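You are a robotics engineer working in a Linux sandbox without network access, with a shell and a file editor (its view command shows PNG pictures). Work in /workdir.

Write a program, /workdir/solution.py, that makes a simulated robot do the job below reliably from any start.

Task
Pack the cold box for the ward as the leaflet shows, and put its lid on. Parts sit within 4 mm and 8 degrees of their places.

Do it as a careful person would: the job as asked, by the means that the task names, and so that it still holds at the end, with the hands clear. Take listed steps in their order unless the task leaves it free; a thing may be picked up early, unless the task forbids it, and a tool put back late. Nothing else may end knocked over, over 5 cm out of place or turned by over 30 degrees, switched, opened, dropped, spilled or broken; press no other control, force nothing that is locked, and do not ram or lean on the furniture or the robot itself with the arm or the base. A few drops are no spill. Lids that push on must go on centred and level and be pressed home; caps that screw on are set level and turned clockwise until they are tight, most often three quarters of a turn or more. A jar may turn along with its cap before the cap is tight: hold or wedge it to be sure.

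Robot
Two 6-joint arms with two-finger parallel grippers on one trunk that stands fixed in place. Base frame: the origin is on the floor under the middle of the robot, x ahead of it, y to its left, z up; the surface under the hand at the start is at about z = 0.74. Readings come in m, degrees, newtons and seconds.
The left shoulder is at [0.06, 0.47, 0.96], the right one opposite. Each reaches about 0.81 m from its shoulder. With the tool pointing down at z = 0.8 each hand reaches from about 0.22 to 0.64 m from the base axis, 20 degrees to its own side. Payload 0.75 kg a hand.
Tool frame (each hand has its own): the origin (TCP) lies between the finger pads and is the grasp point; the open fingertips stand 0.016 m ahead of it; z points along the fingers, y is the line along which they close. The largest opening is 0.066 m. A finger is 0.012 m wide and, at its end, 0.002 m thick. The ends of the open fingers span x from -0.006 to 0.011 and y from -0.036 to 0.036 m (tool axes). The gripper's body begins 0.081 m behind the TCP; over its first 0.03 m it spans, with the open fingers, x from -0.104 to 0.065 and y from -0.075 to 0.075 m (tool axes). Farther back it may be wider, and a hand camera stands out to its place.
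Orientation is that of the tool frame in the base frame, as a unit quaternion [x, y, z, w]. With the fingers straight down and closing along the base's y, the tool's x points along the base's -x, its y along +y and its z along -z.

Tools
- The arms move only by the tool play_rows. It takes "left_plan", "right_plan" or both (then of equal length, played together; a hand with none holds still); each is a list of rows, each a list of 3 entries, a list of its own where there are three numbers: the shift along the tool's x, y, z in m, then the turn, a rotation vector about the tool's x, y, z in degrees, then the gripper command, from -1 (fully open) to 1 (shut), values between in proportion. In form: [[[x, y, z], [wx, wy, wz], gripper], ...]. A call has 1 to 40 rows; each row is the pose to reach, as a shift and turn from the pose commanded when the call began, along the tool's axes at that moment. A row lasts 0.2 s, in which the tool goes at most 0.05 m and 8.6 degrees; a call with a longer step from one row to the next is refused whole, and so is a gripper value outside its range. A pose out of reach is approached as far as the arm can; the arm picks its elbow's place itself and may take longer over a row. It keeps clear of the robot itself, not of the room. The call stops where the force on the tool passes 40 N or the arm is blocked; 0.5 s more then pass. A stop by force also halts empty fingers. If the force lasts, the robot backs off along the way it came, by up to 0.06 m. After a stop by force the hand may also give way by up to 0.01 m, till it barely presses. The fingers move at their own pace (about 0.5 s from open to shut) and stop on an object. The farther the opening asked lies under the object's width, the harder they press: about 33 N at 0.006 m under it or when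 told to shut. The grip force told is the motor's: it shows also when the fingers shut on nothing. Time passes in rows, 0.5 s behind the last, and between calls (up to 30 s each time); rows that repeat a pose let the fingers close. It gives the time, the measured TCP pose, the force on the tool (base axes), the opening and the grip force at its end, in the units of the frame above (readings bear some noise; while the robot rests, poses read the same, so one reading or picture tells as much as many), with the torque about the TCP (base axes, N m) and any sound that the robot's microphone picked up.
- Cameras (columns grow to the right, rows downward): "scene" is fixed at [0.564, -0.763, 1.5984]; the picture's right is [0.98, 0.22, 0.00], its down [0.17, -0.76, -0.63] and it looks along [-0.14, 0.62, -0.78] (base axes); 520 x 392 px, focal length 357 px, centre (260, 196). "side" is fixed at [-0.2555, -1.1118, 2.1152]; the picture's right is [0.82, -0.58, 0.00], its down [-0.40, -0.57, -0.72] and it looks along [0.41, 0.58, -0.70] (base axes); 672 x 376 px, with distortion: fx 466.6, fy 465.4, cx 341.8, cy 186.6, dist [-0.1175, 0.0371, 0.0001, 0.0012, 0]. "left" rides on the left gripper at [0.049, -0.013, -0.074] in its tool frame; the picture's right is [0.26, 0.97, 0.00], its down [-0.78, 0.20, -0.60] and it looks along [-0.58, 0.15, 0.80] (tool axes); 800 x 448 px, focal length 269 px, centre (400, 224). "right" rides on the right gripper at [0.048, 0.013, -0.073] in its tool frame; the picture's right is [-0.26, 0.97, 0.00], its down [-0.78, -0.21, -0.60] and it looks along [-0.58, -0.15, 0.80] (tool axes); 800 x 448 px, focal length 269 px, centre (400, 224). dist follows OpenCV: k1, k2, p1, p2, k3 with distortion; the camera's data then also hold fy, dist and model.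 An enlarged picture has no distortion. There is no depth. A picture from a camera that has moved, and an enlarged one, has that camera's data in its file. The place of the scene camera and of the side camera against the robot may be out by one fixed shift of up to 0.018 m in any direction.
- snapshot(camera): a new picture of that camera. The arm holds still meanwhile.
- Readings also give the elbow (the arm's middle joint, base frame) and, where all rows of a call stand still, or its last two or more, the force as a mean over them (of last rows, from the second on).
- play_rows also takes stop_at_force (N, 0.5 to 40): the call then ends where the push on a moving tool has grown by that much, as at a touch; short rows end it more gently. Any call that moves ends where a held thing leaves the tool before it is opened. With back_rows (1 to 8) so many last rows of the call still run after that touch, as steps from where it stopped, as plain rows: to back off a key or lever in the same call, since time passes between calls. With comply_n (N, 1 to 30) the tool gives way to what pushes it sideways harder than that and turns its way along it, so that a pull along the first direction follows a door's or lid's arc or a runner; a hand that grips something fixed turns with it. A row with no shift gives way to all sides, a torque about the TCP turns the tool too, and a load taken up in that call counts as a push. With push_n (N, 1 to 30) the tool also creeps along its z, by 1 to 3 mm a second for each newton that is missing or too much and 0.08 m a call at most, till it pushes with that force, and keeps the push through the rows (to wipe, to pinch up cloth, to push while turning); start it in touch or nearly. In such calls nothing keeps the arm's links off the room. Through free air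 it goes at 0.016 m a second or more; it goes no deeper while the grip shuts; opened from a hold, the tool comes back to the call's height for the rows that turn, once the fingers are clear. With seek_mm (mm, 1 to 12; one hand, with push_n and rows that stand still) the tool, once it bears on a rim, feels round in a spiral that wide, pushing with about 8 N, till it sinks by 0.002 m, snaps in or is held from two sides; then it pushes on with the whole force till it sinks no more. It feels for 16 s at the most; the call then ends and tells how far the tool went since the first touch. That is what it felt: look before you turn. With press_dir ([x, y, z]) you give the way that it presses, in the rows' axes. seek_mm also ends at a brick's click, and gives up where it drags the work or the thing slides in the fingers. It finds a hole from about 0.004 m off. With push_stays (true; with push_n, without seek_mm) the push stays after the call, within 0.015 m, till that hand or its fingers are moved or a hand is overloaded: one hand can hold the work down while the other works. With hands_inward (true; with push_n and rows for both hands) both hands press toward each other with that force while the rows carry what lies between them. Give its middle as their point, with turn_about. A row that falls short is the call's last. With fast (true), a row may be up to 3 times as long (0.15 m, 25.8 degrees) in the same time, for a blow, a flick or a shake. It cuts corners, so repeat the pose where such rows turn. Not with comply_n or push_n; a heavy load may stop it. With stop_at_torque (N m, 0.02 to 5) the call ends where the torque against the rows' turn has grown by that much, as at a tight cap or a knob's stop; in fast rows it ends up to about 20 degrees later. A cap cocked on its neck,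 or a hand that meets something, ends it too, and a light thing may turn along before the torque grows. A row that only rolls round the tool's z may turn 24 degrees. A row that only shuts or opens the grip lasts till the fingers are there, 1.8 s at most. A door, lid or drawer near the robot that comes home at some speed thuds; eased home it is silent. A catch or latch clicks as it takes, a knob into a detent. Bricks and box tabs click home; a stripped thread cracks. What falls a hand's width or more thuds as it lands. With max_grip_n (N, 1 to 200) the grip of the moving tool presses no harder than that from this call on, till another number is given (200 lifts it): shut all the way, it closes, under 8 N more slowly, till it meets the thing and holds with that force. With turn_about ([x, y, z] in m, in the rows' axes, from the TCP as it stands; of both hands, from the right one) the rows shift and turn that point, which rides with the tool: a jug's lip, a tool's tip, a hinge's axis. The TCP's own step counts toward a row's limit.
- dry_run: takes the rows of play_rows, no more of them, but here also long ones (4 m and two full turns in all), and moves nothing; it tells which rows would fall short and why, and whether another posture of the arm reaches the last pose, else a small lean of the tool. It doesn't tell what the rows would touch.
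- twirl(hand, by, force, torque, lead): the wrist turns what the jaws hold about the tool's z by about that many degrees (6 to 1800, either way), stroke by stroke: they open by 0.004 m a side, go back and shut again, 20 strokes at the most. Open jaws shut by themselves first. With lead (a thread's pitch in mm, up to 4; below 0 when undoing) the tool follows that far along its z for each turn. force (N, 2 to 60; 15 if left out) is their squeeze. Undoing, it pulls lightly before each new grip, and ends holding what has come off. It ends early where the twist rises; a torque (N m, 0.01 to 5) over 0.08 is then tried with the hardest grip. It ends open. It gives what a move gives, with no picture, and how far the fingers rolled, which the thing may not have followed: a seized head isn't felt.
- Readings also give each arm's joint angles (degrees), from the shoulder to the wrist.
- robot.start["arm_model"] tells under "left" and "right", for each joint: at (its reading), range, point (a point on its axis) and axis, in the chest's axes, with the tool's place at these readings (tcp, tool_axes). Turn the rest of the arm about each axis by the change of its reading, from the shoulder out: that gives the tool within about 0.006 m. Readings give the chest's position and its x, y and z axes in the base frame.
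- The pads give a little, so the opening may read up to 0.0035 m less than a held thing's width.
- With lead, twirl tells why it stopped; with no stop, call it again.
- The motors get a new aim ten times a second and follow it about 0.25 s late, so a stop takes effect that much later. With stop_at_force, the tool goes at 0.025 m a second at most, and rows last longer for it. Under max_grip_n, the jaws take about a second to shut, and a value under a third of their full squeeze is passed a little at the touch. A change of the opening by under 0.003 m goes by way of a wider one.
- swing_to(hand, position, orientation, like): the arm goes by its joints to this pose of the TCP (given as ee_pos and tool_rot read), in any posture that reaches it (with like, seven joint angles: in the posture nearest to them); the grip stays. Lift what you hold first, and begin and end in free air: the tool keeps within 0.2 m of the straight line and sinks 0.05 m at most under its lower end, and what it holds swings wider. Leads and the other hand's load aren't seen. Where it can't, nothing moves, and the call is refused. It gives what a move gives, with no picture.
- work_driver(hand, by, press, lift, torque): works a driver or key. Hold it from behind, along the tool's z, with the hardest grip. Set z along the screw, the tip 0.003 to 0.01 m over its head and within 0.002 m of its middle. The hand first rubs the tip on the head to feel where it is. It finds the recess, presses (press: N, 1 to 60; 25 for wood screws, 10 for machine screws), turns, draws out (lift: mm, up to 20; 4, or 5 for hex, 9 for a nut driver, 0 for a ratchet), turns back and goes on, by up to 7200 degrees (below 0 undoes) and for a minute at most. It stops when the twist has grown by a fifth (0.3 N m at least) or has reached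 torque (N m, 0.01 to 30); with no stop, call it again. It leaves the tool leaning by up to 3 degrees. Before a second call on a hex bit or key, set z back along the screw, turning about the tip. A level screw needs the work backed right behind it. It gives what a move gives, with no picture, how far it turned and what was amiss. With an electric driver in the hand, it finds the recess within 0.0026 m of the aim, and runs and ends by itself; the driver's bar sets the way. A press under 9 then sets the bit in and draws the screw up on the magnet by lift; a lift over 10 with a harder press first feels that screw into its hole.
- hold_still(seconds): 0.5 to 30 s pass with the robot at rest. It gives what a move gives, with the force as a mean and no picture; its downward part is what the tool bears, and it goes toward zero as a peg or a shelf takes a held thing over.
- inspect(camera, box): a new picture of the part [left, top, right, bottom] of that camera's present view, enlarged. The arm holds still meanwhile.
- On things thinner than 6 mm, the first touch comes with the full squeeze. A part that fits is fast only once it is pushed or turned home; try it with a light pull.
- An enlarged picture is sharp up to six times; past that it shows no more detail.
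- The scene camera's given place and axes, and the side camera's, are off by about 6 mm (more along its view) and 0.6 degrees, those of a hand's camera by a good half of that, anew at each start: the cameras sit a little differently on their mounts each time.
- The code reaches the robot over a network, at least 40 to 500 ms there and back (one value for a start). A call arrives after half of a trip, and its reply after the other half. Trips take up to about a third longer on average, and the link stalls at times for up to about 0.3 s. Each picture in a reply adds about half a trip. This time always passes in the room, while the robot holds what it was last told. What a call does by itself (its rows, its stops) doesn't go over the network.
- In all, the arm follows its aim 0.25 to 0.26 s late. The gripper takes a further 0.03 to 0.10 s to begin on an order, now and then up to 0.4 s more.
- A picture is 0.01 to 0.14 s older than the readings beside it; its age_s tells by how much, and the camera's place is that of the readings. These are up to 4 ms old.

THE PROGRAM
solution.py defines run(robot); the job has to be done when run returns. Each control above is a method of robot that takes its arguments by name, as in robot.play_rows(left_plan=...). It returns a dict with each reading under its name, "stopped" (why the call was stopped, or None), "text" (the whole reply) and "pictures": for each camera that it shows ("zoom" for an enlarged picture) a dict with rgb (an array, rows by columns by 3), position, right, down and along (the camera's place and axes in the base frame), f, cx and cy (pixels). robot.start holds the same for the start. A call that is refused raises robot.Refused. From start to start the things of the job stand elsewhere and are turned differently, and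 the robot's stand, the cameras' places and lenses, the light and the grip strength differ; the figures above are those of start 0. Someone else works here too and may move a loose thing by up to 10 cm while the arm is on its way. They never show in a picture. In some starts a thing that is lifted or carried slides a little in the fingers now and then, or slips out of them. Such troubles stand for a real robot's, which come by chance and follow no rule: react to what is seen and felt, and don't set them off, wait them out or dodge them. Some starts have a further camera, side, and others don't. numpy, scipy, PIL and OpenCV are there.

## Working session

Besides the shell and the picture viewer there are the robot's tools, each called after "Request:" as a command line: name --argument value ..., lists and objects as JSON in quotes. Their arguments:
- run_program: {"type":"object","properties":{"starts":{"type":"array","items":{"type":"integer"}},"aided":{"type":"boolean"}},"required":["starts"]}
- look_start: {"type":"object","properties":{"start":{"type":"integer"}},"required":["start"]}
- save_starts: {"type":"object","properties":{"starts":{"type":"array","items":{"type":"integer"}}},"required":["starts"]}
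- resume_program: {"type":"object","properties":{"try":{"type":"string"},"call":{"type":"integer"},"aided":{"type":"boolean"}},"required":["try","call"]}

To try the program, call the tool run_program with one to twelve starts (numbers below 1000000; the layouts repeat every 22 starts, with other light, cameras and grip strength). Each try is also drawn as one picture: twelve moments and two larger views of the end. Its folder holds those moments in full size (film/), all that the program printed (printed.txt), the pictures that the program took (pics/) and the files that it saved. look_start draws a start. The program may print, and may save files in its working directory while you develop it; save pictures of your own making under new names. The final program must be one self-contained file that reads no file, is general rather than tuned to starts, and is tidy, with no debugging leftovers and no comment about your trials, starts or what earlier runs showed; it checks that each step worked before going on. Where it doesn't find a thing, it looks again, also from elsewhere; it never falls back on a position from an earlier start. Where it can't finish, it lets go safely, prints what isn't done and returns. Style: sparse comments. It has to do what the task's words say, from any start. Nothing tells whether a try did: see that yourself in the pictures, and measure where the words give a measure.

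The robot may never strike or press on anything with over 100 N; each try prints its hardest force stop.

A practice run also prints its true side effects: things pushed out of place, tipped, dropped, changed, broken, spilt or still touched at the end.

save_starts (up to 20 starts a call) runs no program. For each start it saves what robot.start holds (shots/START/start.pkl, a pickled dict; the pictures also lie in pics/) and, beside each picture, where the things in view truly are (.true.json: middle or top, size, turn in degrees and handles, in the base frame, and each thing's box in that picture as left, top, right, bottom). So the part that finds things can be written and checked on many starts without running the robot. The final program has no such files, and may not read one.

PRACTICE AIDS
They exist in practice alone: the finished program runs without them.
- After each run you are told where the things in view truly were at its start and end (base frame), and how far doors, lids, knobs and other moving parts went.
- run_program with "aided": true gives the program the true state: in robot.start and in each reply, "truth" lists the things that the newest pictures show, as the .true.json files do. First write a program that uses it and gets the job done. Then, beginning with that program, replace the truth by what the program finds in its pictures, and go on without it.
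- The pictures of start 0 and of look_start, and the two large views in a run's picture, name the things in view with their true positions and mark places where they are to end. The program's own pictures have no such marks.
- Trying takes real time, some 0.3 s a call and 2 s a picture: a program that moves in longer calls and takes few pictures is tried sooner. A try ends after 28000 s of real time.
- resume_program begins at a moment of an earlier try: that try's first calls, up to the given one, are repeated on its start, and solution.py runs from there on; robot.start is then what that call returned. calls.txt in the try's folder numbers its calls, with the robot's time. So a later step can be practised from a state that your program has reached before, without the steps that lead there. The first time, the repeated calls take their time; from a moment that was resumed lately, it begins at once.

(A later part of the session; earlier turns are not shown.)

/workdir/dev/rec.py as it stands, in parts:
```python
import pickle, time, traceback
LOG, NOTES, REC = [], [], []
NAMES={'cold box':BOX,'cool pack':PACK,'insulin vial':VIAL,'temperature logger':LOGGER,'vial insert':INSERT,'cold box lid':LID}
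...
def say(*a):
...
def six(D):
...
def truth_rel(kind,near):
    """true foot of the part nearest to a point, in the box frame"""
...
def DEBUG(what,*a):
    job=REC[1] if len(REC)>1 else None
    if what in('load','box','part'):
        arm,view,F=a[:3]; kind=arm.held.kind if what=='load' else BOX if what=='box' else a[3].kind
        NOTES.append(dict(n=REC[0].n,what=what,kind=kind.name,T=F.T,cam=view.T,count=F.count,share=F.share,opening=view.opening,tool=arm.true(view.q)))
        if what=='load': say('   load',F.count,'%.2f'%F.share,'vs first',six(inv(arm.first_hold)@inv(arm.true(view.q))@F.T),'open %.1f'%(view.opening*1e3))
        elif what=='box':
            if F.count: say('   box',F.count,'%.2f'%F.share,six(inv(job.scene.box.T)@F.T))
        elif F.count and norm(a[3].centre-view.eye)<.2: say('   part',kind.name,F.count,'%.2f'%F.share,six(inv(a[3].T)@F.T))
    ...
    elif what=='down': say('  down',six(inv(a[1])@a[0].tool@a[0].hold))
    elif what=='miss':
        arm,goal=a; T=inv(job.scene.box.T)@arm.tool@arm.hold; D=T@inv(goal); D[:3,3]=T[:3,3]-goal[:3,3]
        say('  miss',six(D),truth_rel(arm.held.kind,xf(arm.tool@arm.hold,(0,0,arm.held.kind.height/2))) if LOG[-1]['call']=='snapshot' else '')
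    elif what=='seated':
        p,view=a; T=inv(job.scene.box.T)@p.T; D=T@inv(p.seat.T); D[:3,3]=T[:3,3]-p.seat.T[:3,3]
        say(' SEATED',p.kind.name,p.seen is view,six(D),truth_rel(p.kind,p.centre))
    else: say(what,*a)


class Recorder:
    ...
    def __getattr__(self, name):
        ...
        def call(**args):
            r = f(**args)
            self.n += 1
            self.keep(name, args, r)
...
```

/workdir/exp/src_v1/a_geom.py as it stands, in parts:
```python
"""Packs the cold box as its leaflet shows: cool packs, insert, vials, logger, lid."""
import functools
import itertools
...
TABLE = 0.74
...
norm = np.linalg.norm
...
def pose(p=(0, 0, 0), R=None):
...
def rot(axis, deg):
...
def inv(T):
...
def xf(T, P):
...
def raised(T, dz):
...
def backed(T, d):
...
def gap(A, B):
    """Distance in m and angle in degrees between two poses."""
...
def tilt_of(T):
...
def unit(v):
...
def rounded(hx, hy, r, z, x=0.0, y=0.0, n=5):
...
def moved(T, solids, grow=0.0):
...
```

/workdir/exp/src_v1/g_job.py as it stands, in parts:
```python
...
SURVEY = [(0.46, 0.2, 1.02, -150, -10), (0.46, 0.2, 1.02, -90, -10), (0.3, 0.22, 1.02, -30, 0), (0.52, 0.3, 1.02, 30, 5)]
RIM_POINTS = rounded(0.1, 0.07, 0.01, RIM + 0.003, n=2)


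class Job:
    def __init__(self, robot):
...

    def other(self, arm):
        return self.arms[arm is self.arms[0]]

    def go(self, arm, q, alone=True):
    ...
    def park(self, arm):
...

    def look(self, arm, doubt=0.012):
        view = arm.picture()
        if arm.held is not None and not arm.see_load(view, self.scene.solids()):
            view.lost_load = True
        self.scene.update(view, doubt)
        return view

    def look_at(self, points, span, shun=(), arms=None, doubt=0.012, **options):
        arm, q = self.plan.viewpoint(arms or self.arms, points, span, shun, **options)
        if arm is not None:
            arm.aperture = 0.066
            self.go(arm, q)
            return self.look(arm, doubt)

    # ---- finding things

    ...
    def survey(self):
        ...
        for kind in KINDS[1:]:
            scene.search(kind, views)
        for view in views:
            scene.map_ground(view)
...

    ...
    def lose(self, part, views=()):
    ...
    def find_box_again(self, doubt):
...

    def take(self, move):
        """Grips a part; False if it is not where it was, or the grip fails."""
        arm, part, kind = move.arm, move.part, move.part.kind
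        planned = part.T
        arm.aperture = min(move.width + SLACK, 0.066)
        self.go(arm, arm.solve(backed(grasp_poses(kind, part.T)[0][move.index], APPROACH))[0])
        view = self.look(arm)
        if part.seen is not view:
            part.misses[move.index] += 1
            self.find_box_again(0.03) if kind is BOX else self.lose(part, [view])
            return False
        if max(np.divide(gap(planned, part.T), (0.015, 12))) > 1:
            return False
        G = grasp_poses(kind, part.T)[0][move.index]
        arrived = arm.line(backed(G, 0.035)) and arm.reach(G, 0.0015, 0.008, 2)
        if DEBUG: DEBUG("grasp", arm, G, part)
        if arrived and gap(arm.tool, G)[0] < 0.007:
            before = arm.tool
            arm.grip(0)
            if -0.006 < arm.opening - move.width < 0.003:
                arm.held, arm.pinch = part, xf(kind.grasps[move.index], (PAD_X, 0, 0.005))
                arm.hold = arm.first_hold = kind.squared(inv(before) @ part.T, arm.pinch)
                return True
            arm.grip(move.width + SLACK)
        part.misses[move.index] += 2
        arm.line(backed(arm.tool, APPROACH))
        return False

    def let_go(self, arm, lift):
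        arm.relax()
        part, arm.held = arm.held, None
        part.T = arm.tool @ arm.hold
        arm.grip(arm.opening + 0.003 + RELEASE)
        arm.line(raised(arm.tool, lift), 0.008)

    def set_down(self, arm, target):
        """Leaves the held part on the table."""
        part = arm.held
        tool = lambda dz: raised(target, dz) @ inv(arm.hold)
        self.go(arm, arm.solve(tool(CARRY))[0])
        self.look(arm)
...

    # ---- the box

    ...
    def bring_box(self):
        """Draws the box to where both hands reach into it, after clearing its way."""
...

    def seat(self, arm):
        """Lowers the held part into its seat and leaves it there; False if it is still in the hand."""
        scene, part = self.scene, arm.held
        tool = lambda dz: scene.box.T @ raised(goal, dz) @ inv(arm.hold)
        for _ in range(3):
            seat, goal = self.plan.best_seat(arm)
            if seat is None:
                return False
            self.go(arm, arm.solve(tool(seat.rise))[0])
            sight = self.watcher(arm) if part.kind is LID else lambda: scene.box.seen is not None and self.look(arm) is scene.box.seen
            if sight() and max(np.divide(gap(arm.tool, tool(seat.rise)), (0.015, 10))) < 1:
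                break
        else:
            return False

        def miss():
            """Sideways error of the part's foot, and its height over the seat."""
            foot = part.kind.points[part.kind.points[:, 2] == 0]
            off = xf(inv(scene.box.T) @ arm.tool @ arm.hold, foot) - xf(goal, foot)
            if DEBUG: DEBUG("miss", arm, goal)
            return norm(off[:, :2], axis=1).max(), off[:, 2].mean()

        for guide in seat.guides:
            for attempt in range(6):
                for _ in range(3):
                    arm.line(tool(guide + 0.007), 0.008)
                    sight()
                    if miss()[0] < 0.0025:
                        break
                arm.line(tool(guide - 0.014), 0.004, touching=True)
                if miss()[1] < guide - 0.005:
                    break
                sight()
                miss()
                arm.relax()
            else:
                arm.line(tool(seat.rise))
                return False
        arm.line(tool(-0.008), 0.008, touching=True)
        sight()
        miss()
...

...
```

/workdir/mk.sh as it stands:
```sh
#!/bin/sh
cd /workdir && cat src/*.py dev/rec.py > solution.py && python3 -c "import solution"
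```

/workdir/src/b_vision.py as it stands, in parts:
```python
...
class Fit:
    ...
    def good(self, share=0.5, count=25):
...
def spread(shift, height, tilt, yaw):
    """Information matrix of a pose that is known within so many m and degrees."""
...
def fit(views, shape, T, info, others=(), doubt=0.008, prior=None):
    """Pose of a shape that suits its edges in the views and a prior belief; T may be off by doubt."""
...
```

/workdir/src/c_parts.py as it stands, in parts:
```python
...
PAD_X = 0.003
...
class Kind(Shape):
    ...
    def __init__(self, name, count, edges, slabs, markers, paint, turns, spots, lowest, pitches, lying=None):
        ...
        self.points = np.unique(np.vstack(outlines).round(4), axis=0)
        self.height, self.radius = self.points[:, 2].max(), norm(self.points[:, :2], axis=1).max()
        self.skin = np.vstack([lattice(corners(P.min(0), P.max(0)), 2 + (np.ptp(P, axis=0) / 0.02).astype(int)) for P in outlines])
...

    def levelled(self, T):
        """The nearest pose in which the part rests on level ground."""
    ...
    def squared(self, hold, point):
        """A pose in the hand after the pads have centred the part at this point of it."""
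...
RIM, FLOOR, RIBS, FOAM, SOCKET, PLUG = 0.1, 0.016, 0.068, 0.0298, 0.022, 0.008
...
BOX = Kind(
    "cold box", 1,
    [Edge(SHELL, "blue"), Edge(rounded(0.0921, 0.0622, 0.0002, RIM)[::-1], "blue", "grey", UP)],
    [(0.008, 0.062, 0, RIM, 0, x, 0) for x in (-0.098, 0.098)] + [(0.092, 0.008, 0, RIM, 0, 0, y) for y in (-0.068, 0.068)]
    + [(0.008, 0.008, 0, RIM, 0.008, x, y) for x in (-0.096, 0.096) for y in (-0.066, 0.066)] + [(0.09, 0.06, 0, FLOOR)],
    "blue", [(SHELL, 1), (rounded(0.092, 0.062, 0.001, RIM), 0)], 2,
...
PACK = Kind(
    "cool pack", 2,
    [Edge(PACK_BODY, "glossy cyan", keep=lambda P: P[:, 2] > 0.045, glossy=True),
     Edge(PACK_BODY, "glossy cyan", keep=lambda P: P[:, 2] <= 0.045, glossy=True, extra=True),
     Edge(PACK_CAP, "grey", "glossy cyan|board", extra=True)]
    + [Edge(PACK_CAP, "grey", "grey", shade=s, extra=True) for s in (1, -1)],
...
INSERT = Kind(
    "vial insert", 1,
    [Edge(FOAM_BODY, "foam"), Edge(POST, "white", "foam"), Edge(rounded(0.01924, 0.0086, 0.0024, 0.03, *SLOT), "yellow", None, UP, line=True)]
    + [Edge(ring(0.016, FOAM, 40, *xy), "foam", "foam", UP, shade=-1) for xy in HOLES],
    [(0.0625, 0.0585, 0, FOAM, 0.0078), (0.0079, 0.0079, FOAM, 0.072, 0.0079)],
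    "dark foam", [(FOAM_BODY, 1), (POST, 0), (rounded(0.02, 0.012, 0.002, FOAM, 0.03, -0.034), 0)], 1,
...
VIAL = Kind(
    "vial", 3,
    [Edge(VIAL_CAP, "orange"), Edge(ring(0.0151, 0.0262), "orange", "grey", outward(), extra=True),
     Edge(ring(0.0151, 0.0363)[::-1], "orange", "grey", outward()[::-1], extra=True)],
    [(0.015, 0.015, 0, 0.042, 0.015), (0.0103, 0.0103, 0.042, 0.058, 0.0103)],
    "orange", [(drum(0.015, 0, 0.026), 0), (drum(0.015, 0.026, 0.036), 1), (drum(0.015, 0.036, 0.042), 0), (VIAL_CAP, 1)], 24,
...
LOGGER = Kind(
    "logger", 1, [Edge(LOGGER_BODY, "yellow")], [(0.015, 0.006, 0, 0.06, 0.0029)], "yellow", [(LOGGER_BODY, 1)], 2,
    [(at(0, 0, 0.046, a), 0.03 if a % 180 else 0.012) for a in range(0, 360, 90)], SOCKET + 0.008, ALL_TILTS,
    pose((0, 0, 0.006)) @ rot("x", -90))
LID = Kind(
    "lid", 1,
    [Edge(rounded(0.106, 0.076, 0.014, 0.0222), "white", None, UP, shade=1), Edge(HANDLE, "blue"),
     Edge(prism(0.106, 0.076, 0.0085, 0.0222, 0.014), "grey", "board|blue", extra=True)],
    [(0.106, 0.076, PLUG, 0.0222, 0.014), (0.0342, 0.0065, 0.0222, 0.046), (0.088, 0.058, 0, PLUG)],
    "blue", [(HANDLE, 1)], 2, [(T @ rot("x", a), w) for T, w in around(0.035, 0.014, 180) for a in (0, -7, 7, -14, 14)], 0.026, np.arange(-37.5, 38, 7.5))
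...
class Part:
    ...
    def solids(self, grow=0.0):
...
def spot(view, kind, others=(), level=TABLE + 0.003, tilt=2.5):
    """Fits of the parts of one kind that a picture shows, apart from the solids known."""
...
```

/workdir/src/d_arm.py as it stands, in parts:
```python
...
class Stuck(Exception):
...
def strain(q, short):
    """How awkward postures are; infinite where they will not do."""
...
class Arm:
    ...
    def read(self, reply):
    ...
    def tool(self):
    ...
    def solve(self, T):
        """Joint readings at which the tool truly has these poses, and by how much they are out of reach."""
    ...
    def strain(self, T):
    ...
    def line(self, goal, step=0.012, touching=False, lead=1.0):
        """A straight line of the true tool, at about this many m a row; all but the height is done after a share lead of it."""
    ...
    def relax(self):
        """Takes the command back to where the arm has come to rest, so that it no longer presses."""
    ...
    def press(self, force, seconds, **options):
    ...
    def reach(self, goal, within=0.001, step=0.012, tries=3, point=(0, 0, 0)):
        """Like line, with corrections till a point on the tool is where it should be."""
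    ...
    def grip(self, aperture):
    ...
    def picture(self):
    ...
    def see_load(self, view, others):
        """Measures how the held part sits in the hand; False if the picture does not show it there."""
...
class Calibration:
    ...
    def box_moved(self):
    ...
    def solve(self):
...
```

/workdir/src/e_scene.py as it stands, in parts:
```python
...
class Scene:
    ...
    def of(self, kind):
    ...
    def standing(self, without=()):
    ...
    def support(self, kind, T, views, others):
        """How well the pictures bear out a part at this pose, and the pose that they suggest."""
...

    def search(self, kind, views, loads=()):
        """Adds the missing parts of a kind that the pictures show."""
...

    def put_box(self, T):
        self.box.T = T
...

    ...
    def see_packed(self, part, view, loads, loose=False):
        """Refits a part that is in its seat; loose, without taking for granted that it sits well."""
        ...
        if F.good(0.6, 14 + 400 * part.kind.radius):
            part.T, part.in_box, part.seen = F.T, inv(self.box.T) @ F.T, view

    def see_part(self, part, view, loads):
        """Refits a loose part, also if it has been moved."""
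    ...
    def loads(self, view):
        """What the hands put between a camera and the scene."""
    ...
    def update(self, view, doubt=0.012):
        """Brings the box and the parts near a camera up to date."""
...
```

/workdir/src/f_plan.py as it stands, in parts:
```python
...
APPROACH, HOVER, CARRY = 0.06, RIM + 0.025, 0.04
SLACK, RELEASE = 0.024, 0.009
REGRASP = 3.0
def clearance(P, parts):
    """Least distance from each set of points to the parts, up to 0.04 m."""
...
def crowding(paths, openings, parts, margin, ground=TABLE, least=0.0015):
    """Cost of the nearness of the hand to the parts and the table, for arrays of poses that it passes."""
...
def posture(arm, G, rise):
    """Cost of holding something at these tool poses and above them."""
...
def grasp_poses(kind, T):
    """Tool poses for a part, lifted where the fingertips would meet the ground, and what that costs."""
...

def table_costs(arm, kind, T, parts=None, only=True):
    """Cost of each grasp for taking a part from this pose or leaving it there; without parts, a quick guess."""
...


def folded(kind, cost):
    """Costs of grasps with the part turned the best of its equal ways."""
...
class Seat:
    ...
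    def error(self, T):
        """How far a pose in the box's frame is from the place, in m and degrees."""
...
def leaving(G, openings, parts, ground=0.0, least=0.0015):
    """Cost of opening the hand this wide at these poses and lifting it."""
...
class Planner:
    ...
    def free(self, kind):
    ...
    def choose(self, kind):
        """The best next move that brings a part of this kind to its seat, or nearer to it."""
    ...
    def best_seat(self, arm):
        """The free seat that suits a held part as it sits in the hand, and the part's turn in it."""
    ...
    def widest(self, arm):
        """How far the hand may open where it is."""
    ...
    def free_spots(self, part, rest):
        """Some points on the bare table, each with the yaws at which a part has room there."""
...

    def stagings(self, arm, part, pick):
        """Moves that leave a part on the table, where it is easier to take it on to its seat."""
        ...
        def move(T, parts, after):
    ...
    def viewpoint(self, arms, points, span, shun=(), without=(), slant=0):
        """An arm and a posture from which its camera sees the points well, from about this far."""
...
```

```bash
cd /workdir && cat > tools/ed.py <<'EOF'
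def sub(p,old,new):
    p='/workdir/'+p; s=open(p).read(); assert old in s,(p,old[:60]); open(p,'w').write(s.replace(old,new))
def between(p,a,b,new):
    p='/workdir/'+p; s=open(p).read(); i=s.index(a); j=s.index(b,i) if b else len(s); open(p,'w').write(s[:i]+new+s[j:])
EOF
python3 - <<'EOF'
exec(open('/workdir/tools/ed.py').read())
between('src/e_scene.py','    def search','    def put_box','''    def levels(self):
        """Heights other than the table's on which a dropped part may have come to rest."""
        packed = any(p.seat is not None for p in self.of(INSERT))
        tops = [p.T[2, 3] + FOAM for p in self.of(INSERT) + self.of(LID) if p.seat is None][:1]
        return [TABLE + FLOOR + FOAM * packed, TABLE + RIM - 0.004] + tops

    def search(self, kind, views, loads=(), levels=()):
        """Adds the missing parts of a kind that the pictures show."""
        others, guesses = self.solids() + list(loads), []

        def possible(T):
            skin = xf(T, kind.skin)
            near = clearance(skin, self.standing())
            return near > -0.009 and (skin[:, 2].min() < TABLE + 0.02 or near < 0.008)

        found = [F for v in views for z in [TABLE + 0.003, *levels] for F in spot(v, kind, others, z) if possible(F.T)]
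        for F in sorted(found, key=lambda F: -F.merit):
            if sum(gap(F.T, T)[0] < 0.012 and F.T[:3, 2] @ T[:3, 2] > 0.9 for T in guesses) < 2:
                guesses.append(F.T)
        for score, T in sorted((self.support(kind, T, views, others) for T in guesses), key=lambda x: -x[0]):
            part = Part(kind, T)
            apart = all(norm(part.centre - p.centre) > 0.028 for p in self.of(kind))
            if score > 4 + 200 * kind.radius and apart and len(self.of(kind)) < kind.count:
                self.parts.append(part)

''')
sub('src/f_plan.py','SLACK, RELEASE = 0.024, 0.009','SLACK, TIGHT, RELEASE = 0.024, 0.011, 0.009')
between('src/f_plan.py','def table_costs','def folded','''def nearing(G, widths, parts):
    """Cost of bringing the hand to these grasps, opened wide and opened only a little."""
    paths = [backed(G, d) for d in (0, 0.02, 0.04, APPROACH)] + [raised(G, CARRY)]
    wide = crowding(paths, widths + SLACK, parts, 0.012)
    narrow, some = np.full(len(G), np.inf), wide > 4
    narrow[some] = 4 + crowding([P[some] for P in paths], widths[some] + TIGHT, parts, 0.012, least=0.0)
    return np.array([wide, narrow])


def table_costs(arm, kind, T, parts=None, only=True):
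    """Cost of each grasp for taking a part from this pose or leaving it there; without parts, a quick guess."""
    G, cost = grasp_poses(kind, T)
    ok = np.isfinite(cost) & only & (tilt_of(G) > 120)
    cost = np.where(ok, cost, np.inf)
    cost[ok] += posture(arm, G[ok], CARRY) + 0.3 * arm.strain(backed(G[ok], APPROACH))
    if parts is not None:
        ok = np.isfinite(cost)
        cost[ok] += nearing(G[ok], (kind.widths[:, None] + 0 * ok)[ok], parts).min(0)
    return cost


''')
sub('src/f_plan.py','''    def stagings(self''','''    def resting_place(self, arm):
        """A free place on the table for the held part, as it sits in the hand."""
        part, best = arm.held, (np.inf, None)
        for extra, rest in enumerate(part.kind.rests):
            for p, yaws in itertools.islice(self.free_spots(part, rest), 60):
                T = pose(p) @ rot("z", yaws) @ rest
                G = T @ inv(arm.hold)
                cost = posture(arm, G, CARRY) + leaving(G, np.full(len(G), arm.opening + SLACK), self.scene.standing(), TABLE) + 6 * extra
                best = min(best, (cost.min(), T[cost.argmin()]), key=lambda x: x[0])
        return best[1]

    def stagings(self''')

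between('src/g_job.py','class Job:','    def other','''class Lowering:
    """Guides a held part down into a seat; sight measures part and box anew and tells whether it could."""

    def __init__(self, scene, arm, seat, turn):
        self.scene, self.arm, self.seat, self.turn = scene, arm, seat, turn

    def place(self, height, aside=0.0):
        return self.scene.box.T @ pose((aside, 0, height)) @ self.seat.T @ self.turn

    def goal(self, height, aside=0.0):
        return self.place(height, aside) @ inv(self.arm.hold)

    def miss(self, aside=0.0):
        """Sideways error of the part's foot, and its height over the seat."""
        foot = self.seat.kind.foot
        off = xf(inv(self.place(0, aside)) @ self.arm.tool @ self.arm.hold, foot) - foot
        return norm(off[:, :2], axis=1).max(), off[:, 2].mean()

    def align(self, sight, height, aside, allowed):
        for _ in range(4):
            self.arm.line(self.goal(height + 0.008, aside), 0.008, lead=0.5)
            seen = sight()
            if DEBUG: DEBUG("miss", self, aside, "align")
            if not seen or self.miss(aside)[0] > 0.014:
                return False
            if self.miss(aside)[0] < allowed:
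                return True
        return self.miss(aside)[0] < 2 * allowed

    def enter(self, sight, height, aside, allowed):
        for _ in range(3):
            if not self.align(sight, height, aside, allowed):
                return False
            if height == 0:
                return True
            self.arm.line(self.goal(height - 0.012, aside), 0.004, touching=True, lead=0.3)
            seen = sight()
            if DEBUG: DEBUG("miss", self, aside, "enter")
            if seen and self.miss()[1] < height - 0.0045:
                return True
            self.arm.relax()
            self.arm.line(raised(self.arm.tool, 0.006))
        return False

    def lower(self, sight):
        """True with the part down in its seat; False with it back above the box."""
        if all(self.enter(sight, *gate) for gate in self.seat.gates):
            self.arm.line(self.goal(-0.007), 0.005, touching=True, lead=0.5)
            if DEBUG: DEBUG("miss", self, 0, "home")
            if self.miss()[1] < 0.007:
                return True
            self.arm.relax()
        self.arm.line(raised(self.arm.tool, self.seat.rise - self.miss()[1]), 0.008)
        return False


class Job:
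    def __init__(self, robot):
        self.arms = [Arm(robot, side) for side in ("left", "right")]
        self.scene = Scene(self.arms)
        self.plan = Planner(self.scene)

''')
between('src/g_job.py','    def look(self','    # ---- finding','''    def look(self, arm, doubt=0.012):
        view = arm.picture()
        view.load_seen = arm.held is not None and arm.see_load(view, self.scene.solids())
        self.scene.update(view, doubt)
        return view

    def look_at(self, points, span, shun=(), doubt=0.012, **options):
        arm, q = self.plan.viewpoint([a for a in self.arms if a.held is None], points, span, shun, **options)
        if arm is not None:
            arm.aperture = 0.066
            self.go(arm, q)
            return self.look(arm, doubt)

''')
sub('src/g_job.py','scene.search(kind, views)\n            return','scene.search(kind, views, levels=scene.levels())\n            return')
between('src/g_job.py','    def take(self','    # ---- the box','''    def take(self, move):
        """Grips a part; False if it is not where it was, or the grip fails."""
        arm, part, kind, scene = move.arm, move.part, move.part.kind, self.scene
        planned, G = part.T, grasp_poses(kind, part.T)[0][move.index]
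        gape = move.width + (SLACK, TIGHT)[nearing(G[None], np.array([move.width]), scene.standing([part])).argmin()]
        arm.aperture = min(gape, 0.066)
        self.go(arm, arm.solve(backed(G, APPROACH))[0])
        view = self.look(arm)
        if part not in scene.parts:
            return False
        if part.seen is not view:
            part.misses[move.index] += 1
            self.find_box_again(0.03) if kind is BOX else self.lose(part, [view])
            return False
        if max(np.divide(gap(planned, part.T), (0.015, 12))) > 1:
            return False
        G = grasp_poses(kind, part.T)[0][move.index]
        arrived = arm.line(backed(G, 0.035)) and arm.reach(G, 0.0015, 0.008, 2)
        if DEBUG: DEBUG("grasp", arm, G, part)
        if arrived and gap(arm.tool, G)[0] < 0.007:
            before = arm.tool
            arm.grip(0)
            if -0.006 < arm.opening - move.width < 0.003:
                arm.held, arm.pinch, arm.hold_seen = part, xf(kind.grasps[move.index], (PAD_X, 0, 0.005)), False
                arm.hold = kind.squared(inv(before) @ part.T, arm.pinch)
                return True
            arm.grip(gape)
        part.misses[move.index] += 2
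        arm.line(backed(arm.tool, APPROACH))
        return False

    def let_go(self, arm, lift):
        arm.relax()
        opening = self.plan.widest(arm)
        part, arm.held = arm.held, None
        part.T = arm.tool @ arm.hold
        arm.grip(opening)
        arm.line(raised(arm.tool, lift), 0.008)

    def set_down(self, arm, target=None):
        """Leaves the held part on the table."""
        part, target = arm.held, self.plan.resting_place(arm) if target is None else target
        if target is None:
            raise Stuck("there is no room to put the %s down" % part.kind.name)
        self.go(arm, arm.solve(raised(target, CARRY) @ inv(arm.hold))[0])
        self.look(arm)
        arm.line(raised(target, 0.008) @ inv(arm.hold), lead=0.7)
        arm.line(raised(target, -0.01) @ inv(arm.hold), 0.004, touching=True)
        if DEBUG: DEBUG("down", arm, target)
        self.let_go(arm, CARRY + 0.02)
        part.T, part.misses = part.kind.levelled(part.T), 0 * part.misses

    def carry_out(self, move):
        arm, part, box = move.arm, move.part, self.scene.box
        if DEBUG: DEBUG("move", move)
        if not np.isfinite(move.cost):
            raise Stuck("the %s cannot be reached" % part.kind.name)
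        if not self.take(move):
            return
        in_box = (np.abs(xf(inv(box.T), part.centre)[:2]) < (0.1, 0.07)).all()
        try:
            arm.line(raised(arm.tool, max(TABLE + HOVER - xf(part.T, part.kind.points)[:, 2].min(), CARRY) if in_box else CARRY), 0.008)
            self.look(arm)
            if move.target is not None:
                self.set_down(arm, move.target)
            elif not self.seat(arm):
                self.set_down(arm)
        except Slipped:
            if DEBUG: DEBUG("SLIPPED")
            part.T, arm.held = arm.tool @ arm.hold, None
            self.lose(part)

''')
between('src/g_job.py','    def seat(self',None,'''    def seat(self, arm):
        """Lowers the held part into its seat and leaves it there; False if it is still in the hand."""
        scene, part = self.scene, arm.held
        for _ in range(4):
            seat, turn = self.plan.best_seat(arm)
            if seat is None:
                return False
            way = Lowering(scene, arm, seat, turn)
            sight = self.hover(way)
            if sight is not None and max(np.divide(way.miss()[0], 0.02), gap(arm.tool, way.goal(0))[1] / 10) < 1 and way.lower(sight):
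                break
        else:
            return False
        if part.kind is LID:
            arm.press(18, 2)
        self.let_go(arm, max(seat.rise - 0.035, 0.05))
        seat.part, part.seat, part.in_box = part, seat, seat.T @ turn
        scene.put_box(scene.box.T)
        scene.calibration.box_moved()
        self.check(part, [self.look(self.other(arm) if part.kind is LID else arm)])
        return True

    def hover(self, way):
        """Holds the part over its seat; gives the function that measures both, or None if that sees too little."""
        arm, scene = way.arm, self.scene
        for extra in (0, 0.07):
            q, short = arm.solve(way.goal(way.seat.rise + extra))
            if not np.isfinite(strain(q, short)):
                break
            self.go(arm, q)
            if arm.held.kind is LID:
                sight = self.watcher(arm)
                if sight():
                    return sight
                break
            view = self.look(arm)
            if any(p.seen is view for p in scene.parts if p is scene.box or p.seat is not None):
                return lambda: self.look(arm).load_seen
        self.find_box_again(0.03)

    def watcher(self, arm):
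        """Brings the other hand's camera to where it sees lid and box; gives a function that measures with it."""
        scene, helper = self.scene, self.other(arm)
        side = xf(scene.box.T, np.vstack([rounded(0.109, 0.079, 0.014, z, n=2) for z in (0.01, 0.09, 0.125)]))
        _, q = self.plan.viewpoint([helper], side, 0.27, slant=50)
        helper.aperture = 0.066
        self.go(helper, helper.home if q is None else q, alone=False)

        def sight():
            view = helper.picture()
            view.blockers += arm.solids(0.012)
            lid = fit([view], LID, arm.tool @ arm.hold, spread(0.008, 0.008, 1.5, 2), scene.solids(), 0.012)
            box = fit([view], BOX, scene.box.T, spread(0.008, 0.008, 1.5, 2), moved(lid.T, LID.solids, 0.002), 0.012)
            if DEBUG: DEBUG("watch", view, lid, box)
            if not (lid.good(0.6, 50) and box.good(0.6, 50)):
                return False
            arm.hold = inv(arm.tool) @ scene.box.T @ inv(box.T) @ lid.T
            return True
        return sight

    def check(self, part, views):
        """Makes sure that a packed part sits right, from further sides if need be; if not, it counts as loose again."""
        scene, seat, shun = self.scene, part.seat, []
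        top = xf(part.T, part.kind.points[part.kind.points[:, 2] > 0.45 * part.kind.height])
        part.seen = None
        for k in range(3):
            view = views[-1] if k == 0 else self.look_at(top, 0.2 + part.kind.radius, shun, without=[part], slant=45 * (part.kind is LID))
            if view is None:
                continue
            views.append(view)
            shun.append(unit(view.eye - top.mean(0)))
            seen = scene.see_packed(part, view, scene.loads(view), loose=True)
            if DEBUG: DEBUG("seated", part, view)
            if seen and max(np.divide(seat.error(part.in_box), (0.0033 + 0.001 * part.redone, 6))) < 1:
                return
        seat.part = part.seat = None
        part.redone, part.misses = part.redone + 1, 0 * part.misses
        if part.seen is None:
            self.lose(part, views[-2:])

    def review(self):
        """Looks over all that is in the box."""
        view = self.look_at(xf(self.scene.box.T, rounded(0.08, 0.04, 0.01, 0.075, n=2)), 0.24)
        views = [view]
        for part in [p for p in self.scene.parts if p.seat is not None]:
            self.check(part, views)

    def next_kind(self):
        return next((kind for kind in ORDER if self.plan.free(kind)), None)

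    def pack(self):
        reviewed = False
        for _ in range(45):
            kind = self.next_kind()
            if kind is None:
                return
            if kind is LID and not reviewed:
                self.review()
                reviewed = self.next_kind() is LID
            else:
                self.carry_out(self.plan.choose(kind))
        if self.next_kind() is not None:
            raise Stuck("the %s would not go into its place" % self.next_kind().name)

    def withdraw(self):
        for arm in self.arms:
            with contextlib.suppress(Stuck, Slipped):
                if arm.held is not None:
                    self.set_down(arm)
            with contextlib.suppress(Stuck, Slipped):
                self.park(arm)


def run(robot):
    job = Job(robot)
    try:
        job.survey()
        job.bring_box()
        job.pack()
        print("The cold box is packed and closed.")
    except (Stuck, robot.Refused) as why:
        print("Stopped: %s. Not in place: %s." % (why, ", ".join(s.kind.name for s in job.plan.seats if s.part is None)))
    job.withdraw()
''')
sub('src/g_job.py','RIM_POINTS =','ORDER = [PACK, INSERT, VIAL, LOGGER, LID]\nRIM_POINTS =')
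sub('src/a_geom.py','import functools','import contextlib\nimport functools')
sub('src/e_scene.py','''            part.T, part.in_box, part.seen = F.T, inv(self.box.T) @ F.T, view
''','''            part.T, part.in_box, part.seen = F.T, inv(self.box.T) @ F.T, view
        return F.good(0.6, 14 + 400 * part.kind.radius)
''')
sub('src/c_parts.py','''        self.height, self.radius =''','''        self.foot = self.points[self.points[:, 2] == 0]
        self.height, self.radius =''')
between('dev/rec.py',"    elif what=='miss':","    else: say(what","""    elif what=='miss':
        way,aside,why=a; arm=way.arm; B=inv(job.scene.box.T); goal=B@way.place(0,aside); T=B@arm.tool@arm.hold; D=T@inv(goal); D[:3,3]=T[:3,3]-goal[:3,3]
        say('  ',why,six(D),'%.1f'%(way.miss(aside)[0]*1e3),truth_rel(arm.held.kind,xf(arm.tool@arm.hold,(0,0,arm.held.kind.height/2))) if LOG[-1]['call']=='snapshot' else '')
    elif what=='seated':
        p,view=a; T=p.in_box; e=p.seat.error(T)
        say(' SEATED',p.kind.name,p.seen is view,(xf(T,(0,0,p.kind.height/2))*1e3).round(1),'err %.1f mm %.1f deg'%(e[0]*1e3,e[1]),truth_rel(p.kind,p.centre))
""")
sub('dev/rec.py',"'vs first',six(inv(arm.first_hold)@","six(inv(arm.hold)@")
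EOF
./mk.sh && sed -n 1,40p tools/sim.py | head -60
```

```text
"""planner only, on true layouts"""
import time
exec(open('/workdir/tools/dbg.py').read())
def layout(s):
    seen={}
    for f in glob.glob(f'shots/{s}/pics/*.true.json')+glob.glob(f'shots/{s+22}/pics/*.true.json'):
        d=json.load(open(f)); d=d if isinstance(d,list) else d.get('things',d)
        for t in d:
            if not any(u['name']==t['name'] and norm(np.subtract(u['centre'],t['centre']))<.02 for u in seen.values()): seen[len(seen)]=t
    class R: start=pickle.load(open(f'shots/{s}/start.pkl','rb'))
    arms=[Arm(R,h) for h in('left','right')]; S=Scene(arms); S.bare[:]=1; S.bare[CELLS[...,0]<.19]=-1
    for t in seen.values():
        k=NAMES.get(t['name'])
        if k:
            if t['tilt']>45: T=at(*t['centre'][:2],t['foot_top_z'][0] if k is not VIAL else TABLE,t['yaw']+(90 if k is VIAL and s!=16 else -90 if k is VIAL else 0))@k.rests[1]
            else: T=at(*t['centre'],t['yaw'])@pose((0,0,-k.height/2))
            S.parts.append(Part(k,T))
        elif 'board' in t['name']:
            Q=xf(inv(at(*t['centre'],t['yaw'])),CELLS); S.bare[(abs(Q[...,0])<t['size'][0]/2)&(abs(Q[...,1])<t['size'][1]/2)]=-1
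    S.box=S.of(BOX)[0]
    for a in arms: a.q=a.home
    return S
def say(m): 
    k=m.part.kind; G=m.part.T@k.grasps[m.index]
    return '%s%s p%d c%.1f%s'%(k.name.split()[-1],m.arm.side[0].upper(),k.pitches[m.index[1]],m.cost,'' if m.target is None else '>(%.2f,%.2f%s)'%(*m.target[:2,3],' lying' if tilt_of(m.target)>45 else ''))
if __name__=='__main__':
  for s in map(int,sys.argv[1:]):
    S=layout(s); t=time.time(); P=Planner(S); out=[]
    if s==int(sys.argv[1]): print([(x.kind.name,int(np.isfinite(x.ease).sum()),round(x.ease.min(),2)) for x in P.seats],time.time()-t)
    plan=P.box_plan()
    if plan:
        m,way=plan; P.box_goal=m.target; P.reserved=[Part(BOX,T) for T in drag_path(S.box.T,m.target)]
        for p in way:
            a=P.aside(p)
            if a is None: out.append('CANNOT '+p.kind.name); continue
            out.append('aside '+say(a)); p.T=a.target
        out.append(say(m)+' yaw %.0f>%.0f'%(yaw_of(S.box.T),yaw_of(m.target))); S.box.T=m.target; P.reserved=[]; P.box_goal=None
    for k in(PACK,INSERT,VIAL,LOGGER,LID):
        for n in range(k.count+3):
            if not P.free(k) or not [p for p in S.of(k) if p.seat is None]: break
```

```bash
cd /workdir && sed -i 's/self.lose(part, views\[-2:\])/self.lose(part, [v for v in views[-1:] if v])/' src/g_job.py && ./mk.sh && sed -n 40,70p tools/sim.py; timeout 500 python3 tools/t12.py 2>&1 | tail -30
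```

```text
            if not P.free(k) or not [p for p in S.of(k) if p.seat is None]: break
            m=P.choose(k); out.append(say(m))
            if not np.isfinite(m.cost): out.append('FAIL'); break
            if m.target is not None: m.part.T=m.target
            else:
                seat=min(P.free(k),key=lambda x:x.costs(m.arm,S.box.T)[m.index]); seat.part=m.part; m.part.seat=seat; m.part.T=S.box.T@seat.T
    print(s,'n=%d %.0fs'%(len(S.parts),time.time()-t),' | '.join(out),flush=True)
```

```bash
cd /workdir && cat tools/t12.py; timeout 500 python3 tools/t12.py 3 4 5 7 11 16 17 20 2>&1 | tail -30
```

```text
import time
exec(open('/workdir/tools/dbg.py').read())
DEBUG='-v' in sys.argv
for s in [a for a in sys.argv[1:] if a!='-v']:
    L=load(f'011_start{s}'); r=Replay(L); arms={h:Arm(r,h) for h in('left','right')}; views=[]; t=time.time()
    for h in arms:
        r.next=L[0]; views.append(arms[h].picture())
    for e in L:
        if e['call']=='snapshot': r.next=e; views.append(arms[e['args']['camera']].picture())
    for a in arms.values():
        a.find_fingers([v for v in views if v.arm is a]); D=inv(a.given_mount)@a.mount; print(a.side,'mount',(a.mount-a.given_mount)[:3,3]*1e3,np.degrees(logm(D[:3,:3])))
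    for v in views: v.arm.place(v)
    S=Scene(list(arms.values())); S.find_box(views); lab=S.label_side(views)
    if lab<0: S.box.T=S.box.T@rot('z',180)
    print('start',s,'sightings',len(S.calibration.sightings),'label %.2f'%lab,'%.1f s'%(time.time()-t))
    for a in arms.values(): print('  ',a.errors[:10].round(1),(a.errors[10:]*1e3).round(1))
    for k in KINDS[1:]: S.search(k,views)
    tr=truths(L)
    for p in S.parts:
        x=min((x for x in tr if NAMES.get(x['name']) is p.kind),key=lambda x:norm(p.centre-x['centre']))
        print('  %-12s'%p.kind.name,((p.centre-x['centre'])*1e3).round(0),'yaw %.0f/%.0f tilt %.0f/%.0f'%(yaw_of(p.T),x['yaw'],tilt_of(p.T),x['tilt']))
    print('  parts',len(S.parts),'%.1f s'%(time.time()-t))
    for v in views: S.map_ground(v)
    ims=[draw(v,[(p.kind,p.T) for p in S.parts],others=[]) for v in views]
    g=cv2.resize(np.clip(128+S.bare*8,0,255).astype('u1')[::-1,::-1],(800,372),interpolation=0)
    tile(ims+[np.dstack([g]*3)],4,scale=.6,out=f'view/s{s}.png')
left mount [-4.9767  3.608   1.3329] [0.0306 0.0084 0.0944]
right mount [ 4.5099  2.0014 -2.5195] [ 0.0853  0.0362 -0.0618]
start 17 sightings 10 label -3.78 1.7 s
   [ 0.  -0.  -0.2  0.4 -0.8 -1.3  0.2 -0.1 -0.   0.1] [ 1.4 -0.4 -0.1 -0.8 -0.7 -0.5]
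   [-0.5  0.1 -0.2  1.4 -0.6 -0.2  0.1 -0.2 -0.2  0.2] [ 1.   1.2 -1.4  1.3  2.5 -0.1]
  cold box     [3. 1. 0.] yaw -168/-168 tilt 0/0
  lid          [2. 1. 1.] yaw -0/0 tilt 0/0
  vial insert  [3. 1. 0.] yaw -127/-127 tilt 3/3
  cool pack    [ 4. -0. -4.] yaw 90/-90 tilt 1/0
  cool pack    [ 5. -2. -1.] yaw 27/28 tilt 3/3
  vial         [ 5.  1. -3.] yaw -0/-59 tilt 1/0
  vial         [4. 1. 1.] yaw 1/19 tilt 0/0
  vial         [ 5.  3. -3.] yaw 0/-54 tilt 1/0
  logger       [ 4.  1. -4.] yaw -72/108 tilt 90/90
  parts 9 10.8 s
left mount [ 2.1929 -4.8086 -1.6219] [ 0.1426  0.0069 -0.3089]
right mount [ 2.4075  4.8054 -4.5264] [-0.0202 -0.021   0.0974]
start 20 sightings 7 label -2.43 1.7 s
   [ 0.6 -0.1 -0.1 -3.9 -0.4 -1.8  0.  -0.1 -0.   0. ] [ 0.3  0.1  0.4 -0.   1.1 -0.7]
   [-0.6 -0.4 -0.2  0.6  2.5 -2.1  0.2 -0.1  0.2 -0.1] [ 3.8  0.2 -0.6  3.2 -2.7 -0.9]
  cold box     [-1. -7.  0.] yaw -166/-165 tilt 0/0
  lid          [-3. -7.  2.] yaw -1/0 tilt 0/0
  vial insert  [ 5. -7. -1.] yaw -27/-26 tilt 3/3
  cool pack    [-3. -6.  1.] yaw 103/103 tilt 0/0
  cool pack    [-6. -8.  2.] yaw 93/-86 tilt 0/0
  vial         [ 1. -9.  0.] yaw 0/-153 tilt 1/0
  vial         [ 1. -8.  2.] yaw 0/-137 tilt 1/0
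  vial         [ 3. -6.  1.] yaw 0/155 tilt 1/0
  logger       [-1. -7.  1.] yaw 164/-15 tilt 1/0
  parts 9 10.7 s
```

```bash
cd /workdir && timeout 500 python3 tools/sim.py 0 5 12 16 17 2>&1 | tail -30
```

```text
[('cool pack', 9, np.float64(0.65)), ('cool pack', 9, np.float64(0.65)), ('vial insert', 228, np.float64(0.0)), ('vial', 13, np.float64(0.51)), ('vial', 12, np.float64(0.51)), ('vial', 12, np.float64(0.51)), ('logger', 15, np.float64(0.0)), ('lid', 106, np.float64(0.0))] 1.9813759326934814
Traceback (most recent call last):
  File "/workdir/tools/sim.py", line 41, in <module>
    m=P.choose(k); out.append(say(m))
  File "<string>", line 1326, in choose
  File "<string>", line 1320, in seat_costs
  File "<string>", line 1269, in costs
  File "<string>", line 1265, in T
  File "<string>", line 44, in xf
AttributeError: 'NoneType' object has no attribute 'ndim'
```

```bash
cd /workdir && sed -i 's/m.part.T=S.box.T@seat.T$/m.part.in_box=seat.T; m.part.T=S.box.T@seat.T/' tools/sim.py && timeout 500 python3 tools/sim.py 0 5 12 16 17 2>&1 | tail -6; timeout 500 python3 tools/t12.py 3 4 5 7 11 16 2>&1 | grep -E "^start|parts|pack"
```

```text
[('cool pack', 9, np.float64(0.65)), ('cool pack', 9, np.float64(0.65)), ('vial insert', 228, np.float64(0.0)), ('vial', 13, np.float64(0.51)), ('vial', 12, np.float64(0.51)), ('vial', 12, np.float64(0.51)), ('logger', 15, np.float64(0.0)), ('lid', 106, np.float64(0.0))] 1.918097972869873
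0 n=9 4s boxR p0 c0.1>(0.33,-0.04) yaw -177>-162 | packR p-7 c1.4 | packR p-7 c2.2 | insertL p7 c0.3 | vialL p0 c0.6 | vialL p15 c1.4 | vialL p15 c1.6 | loggerL p15 c1.4 | lidR p0 c0.1
5 n=9 30s aside vialL p0 c3.9>(0.40,0.28) | aside loggerL p7 c5.0>(0.34,0.28) | boxL p0 c0.2>(0.33,0.00) yaw -95>-110 | packR p-7 c1.3 | packR p22 c1.6 | insertL p7 c0.3 | vialL p0 c0.6 | vialL p0 c1.3 | vialL p-90 c13.9>(0.37,0.19 lying) | vialL p-45 c9.4>(0.37,0.20) | vialL p7 c1.5 | loggerL p0 c0.2 | lidR p22 c1.1
12 n=9 22s aside vialL p-7 c4.4>(0.25,0.28) | aside loggerL p0 c3.8>(0.34,0.32) | aside lidR p0 c4.7>(0.37,-0.40) | boxL p0 c0.1>(0.30,0.00) yaw -95>-95 | packR p-7 c1.3 | packR p22 c2.1 | insertL p0 c0.2 | vialL p0 c0.8 | vialL p-7 c1.4 | vialL p-7 c1.7 | loggerL p0 c0.3 | lidR p0 c0.3
16 n=9 12s boxL p15 c0.4>(0.33,0.00) yaw 1>16 | packR p-7 c1.4 | packR p82 c20.3>(0.32,-0.39 lying) | packR p45 c10.0 | insertL p7 c1.5 | vialL p0 c0.5 | vialR p0 c0.8 | vialL p-127 c22.9>(0.49,0.47 lying) | vialL p52 c9.1>(0.49,0.44) | vialL p0 c0.5 | loggerL p7 c0.6 | lidR p7 c0.2
17 n=9 5s boxL p15 c0.3>(0.33,0.00) yaw -168>-153 | packR p-7 c1.2 | packR p22 c2.3 | insertL p0 c0.0 | vialL p0 c0.5 | vialL p7 c0.9 | vialL p7 c1.4 | loggerL p-52 c11.8>(0.34,0.28) | loggerL p0 c0.1 | lidR p0 c0.1
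start 3 sightings 8 label -0.99 1.9 s
  cool pack    [4. 0. 2.] yaw 145/144 tilt 0/0
  cool pack    [6. 2. 0.] yaw 67/-113 tilt 1/0
  parts 9 10.9 s
start 4 sightings 9 label -3.07 1.9 s
  cool pack    [-6. -6.  0.] yaw 165/166 tilt 0/0
  cool pack    [-9. -5.  2.] yaw 74/75 tilt 1/0
  parts 9 10.8 s
start 5 sightings 9 label -1.59 1.8 s
  cool pack    [3. 5. 1.] yaw 3/3 tilt 0/0
  cool pack    [1. 5. 2.] yaw 133/-49 tilt 1/0
  parts 9 9.2 s
start 7 sightings 9 label -3.91 1.7 s
  cool pack    [-1. -4. -2.] yaw 90/-90 tilt 1/0
  cool pack    [-3. -2.  3.] yaw 48/47 tilt 1/0
  parts 9 8.9 s
start 11 sightings 9 label 3.37 1.6 s
  cool pack    [-5. -4. -1.] yaw 95/-84 tilt 1/0
  cool pack    [-8. -4.  1.] yaw 101/102 tilt 0/0
  parts 9 9.1 s
start 16 sightings 9 label 3.95 1.5 s
  cool pack    [-7. -6. -0.] yaw 89/-90 tilt 1/0
  cool pack    [-10.  -5.  -4.] yaw -171/-174 tilt 90/90
  parts 9 9.8 s
```

```bash
cd /workdir && python3 - <<'EOF'
exec(open('/workdir/tools/ed.py').read())
sub('dev/rec.py','''            r = f(**args)
''','''            if self.n > LIMIT: raise RuntimeError('call budget')
            r = f(**args)
''')
sub('dev/rec.py','LOG, NOTES, REC = [], [], []','LOG, NOTES, REC, LIMIT = [], [], [], 380')
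EOF
./mk.sh
```

```text
(no output)
```

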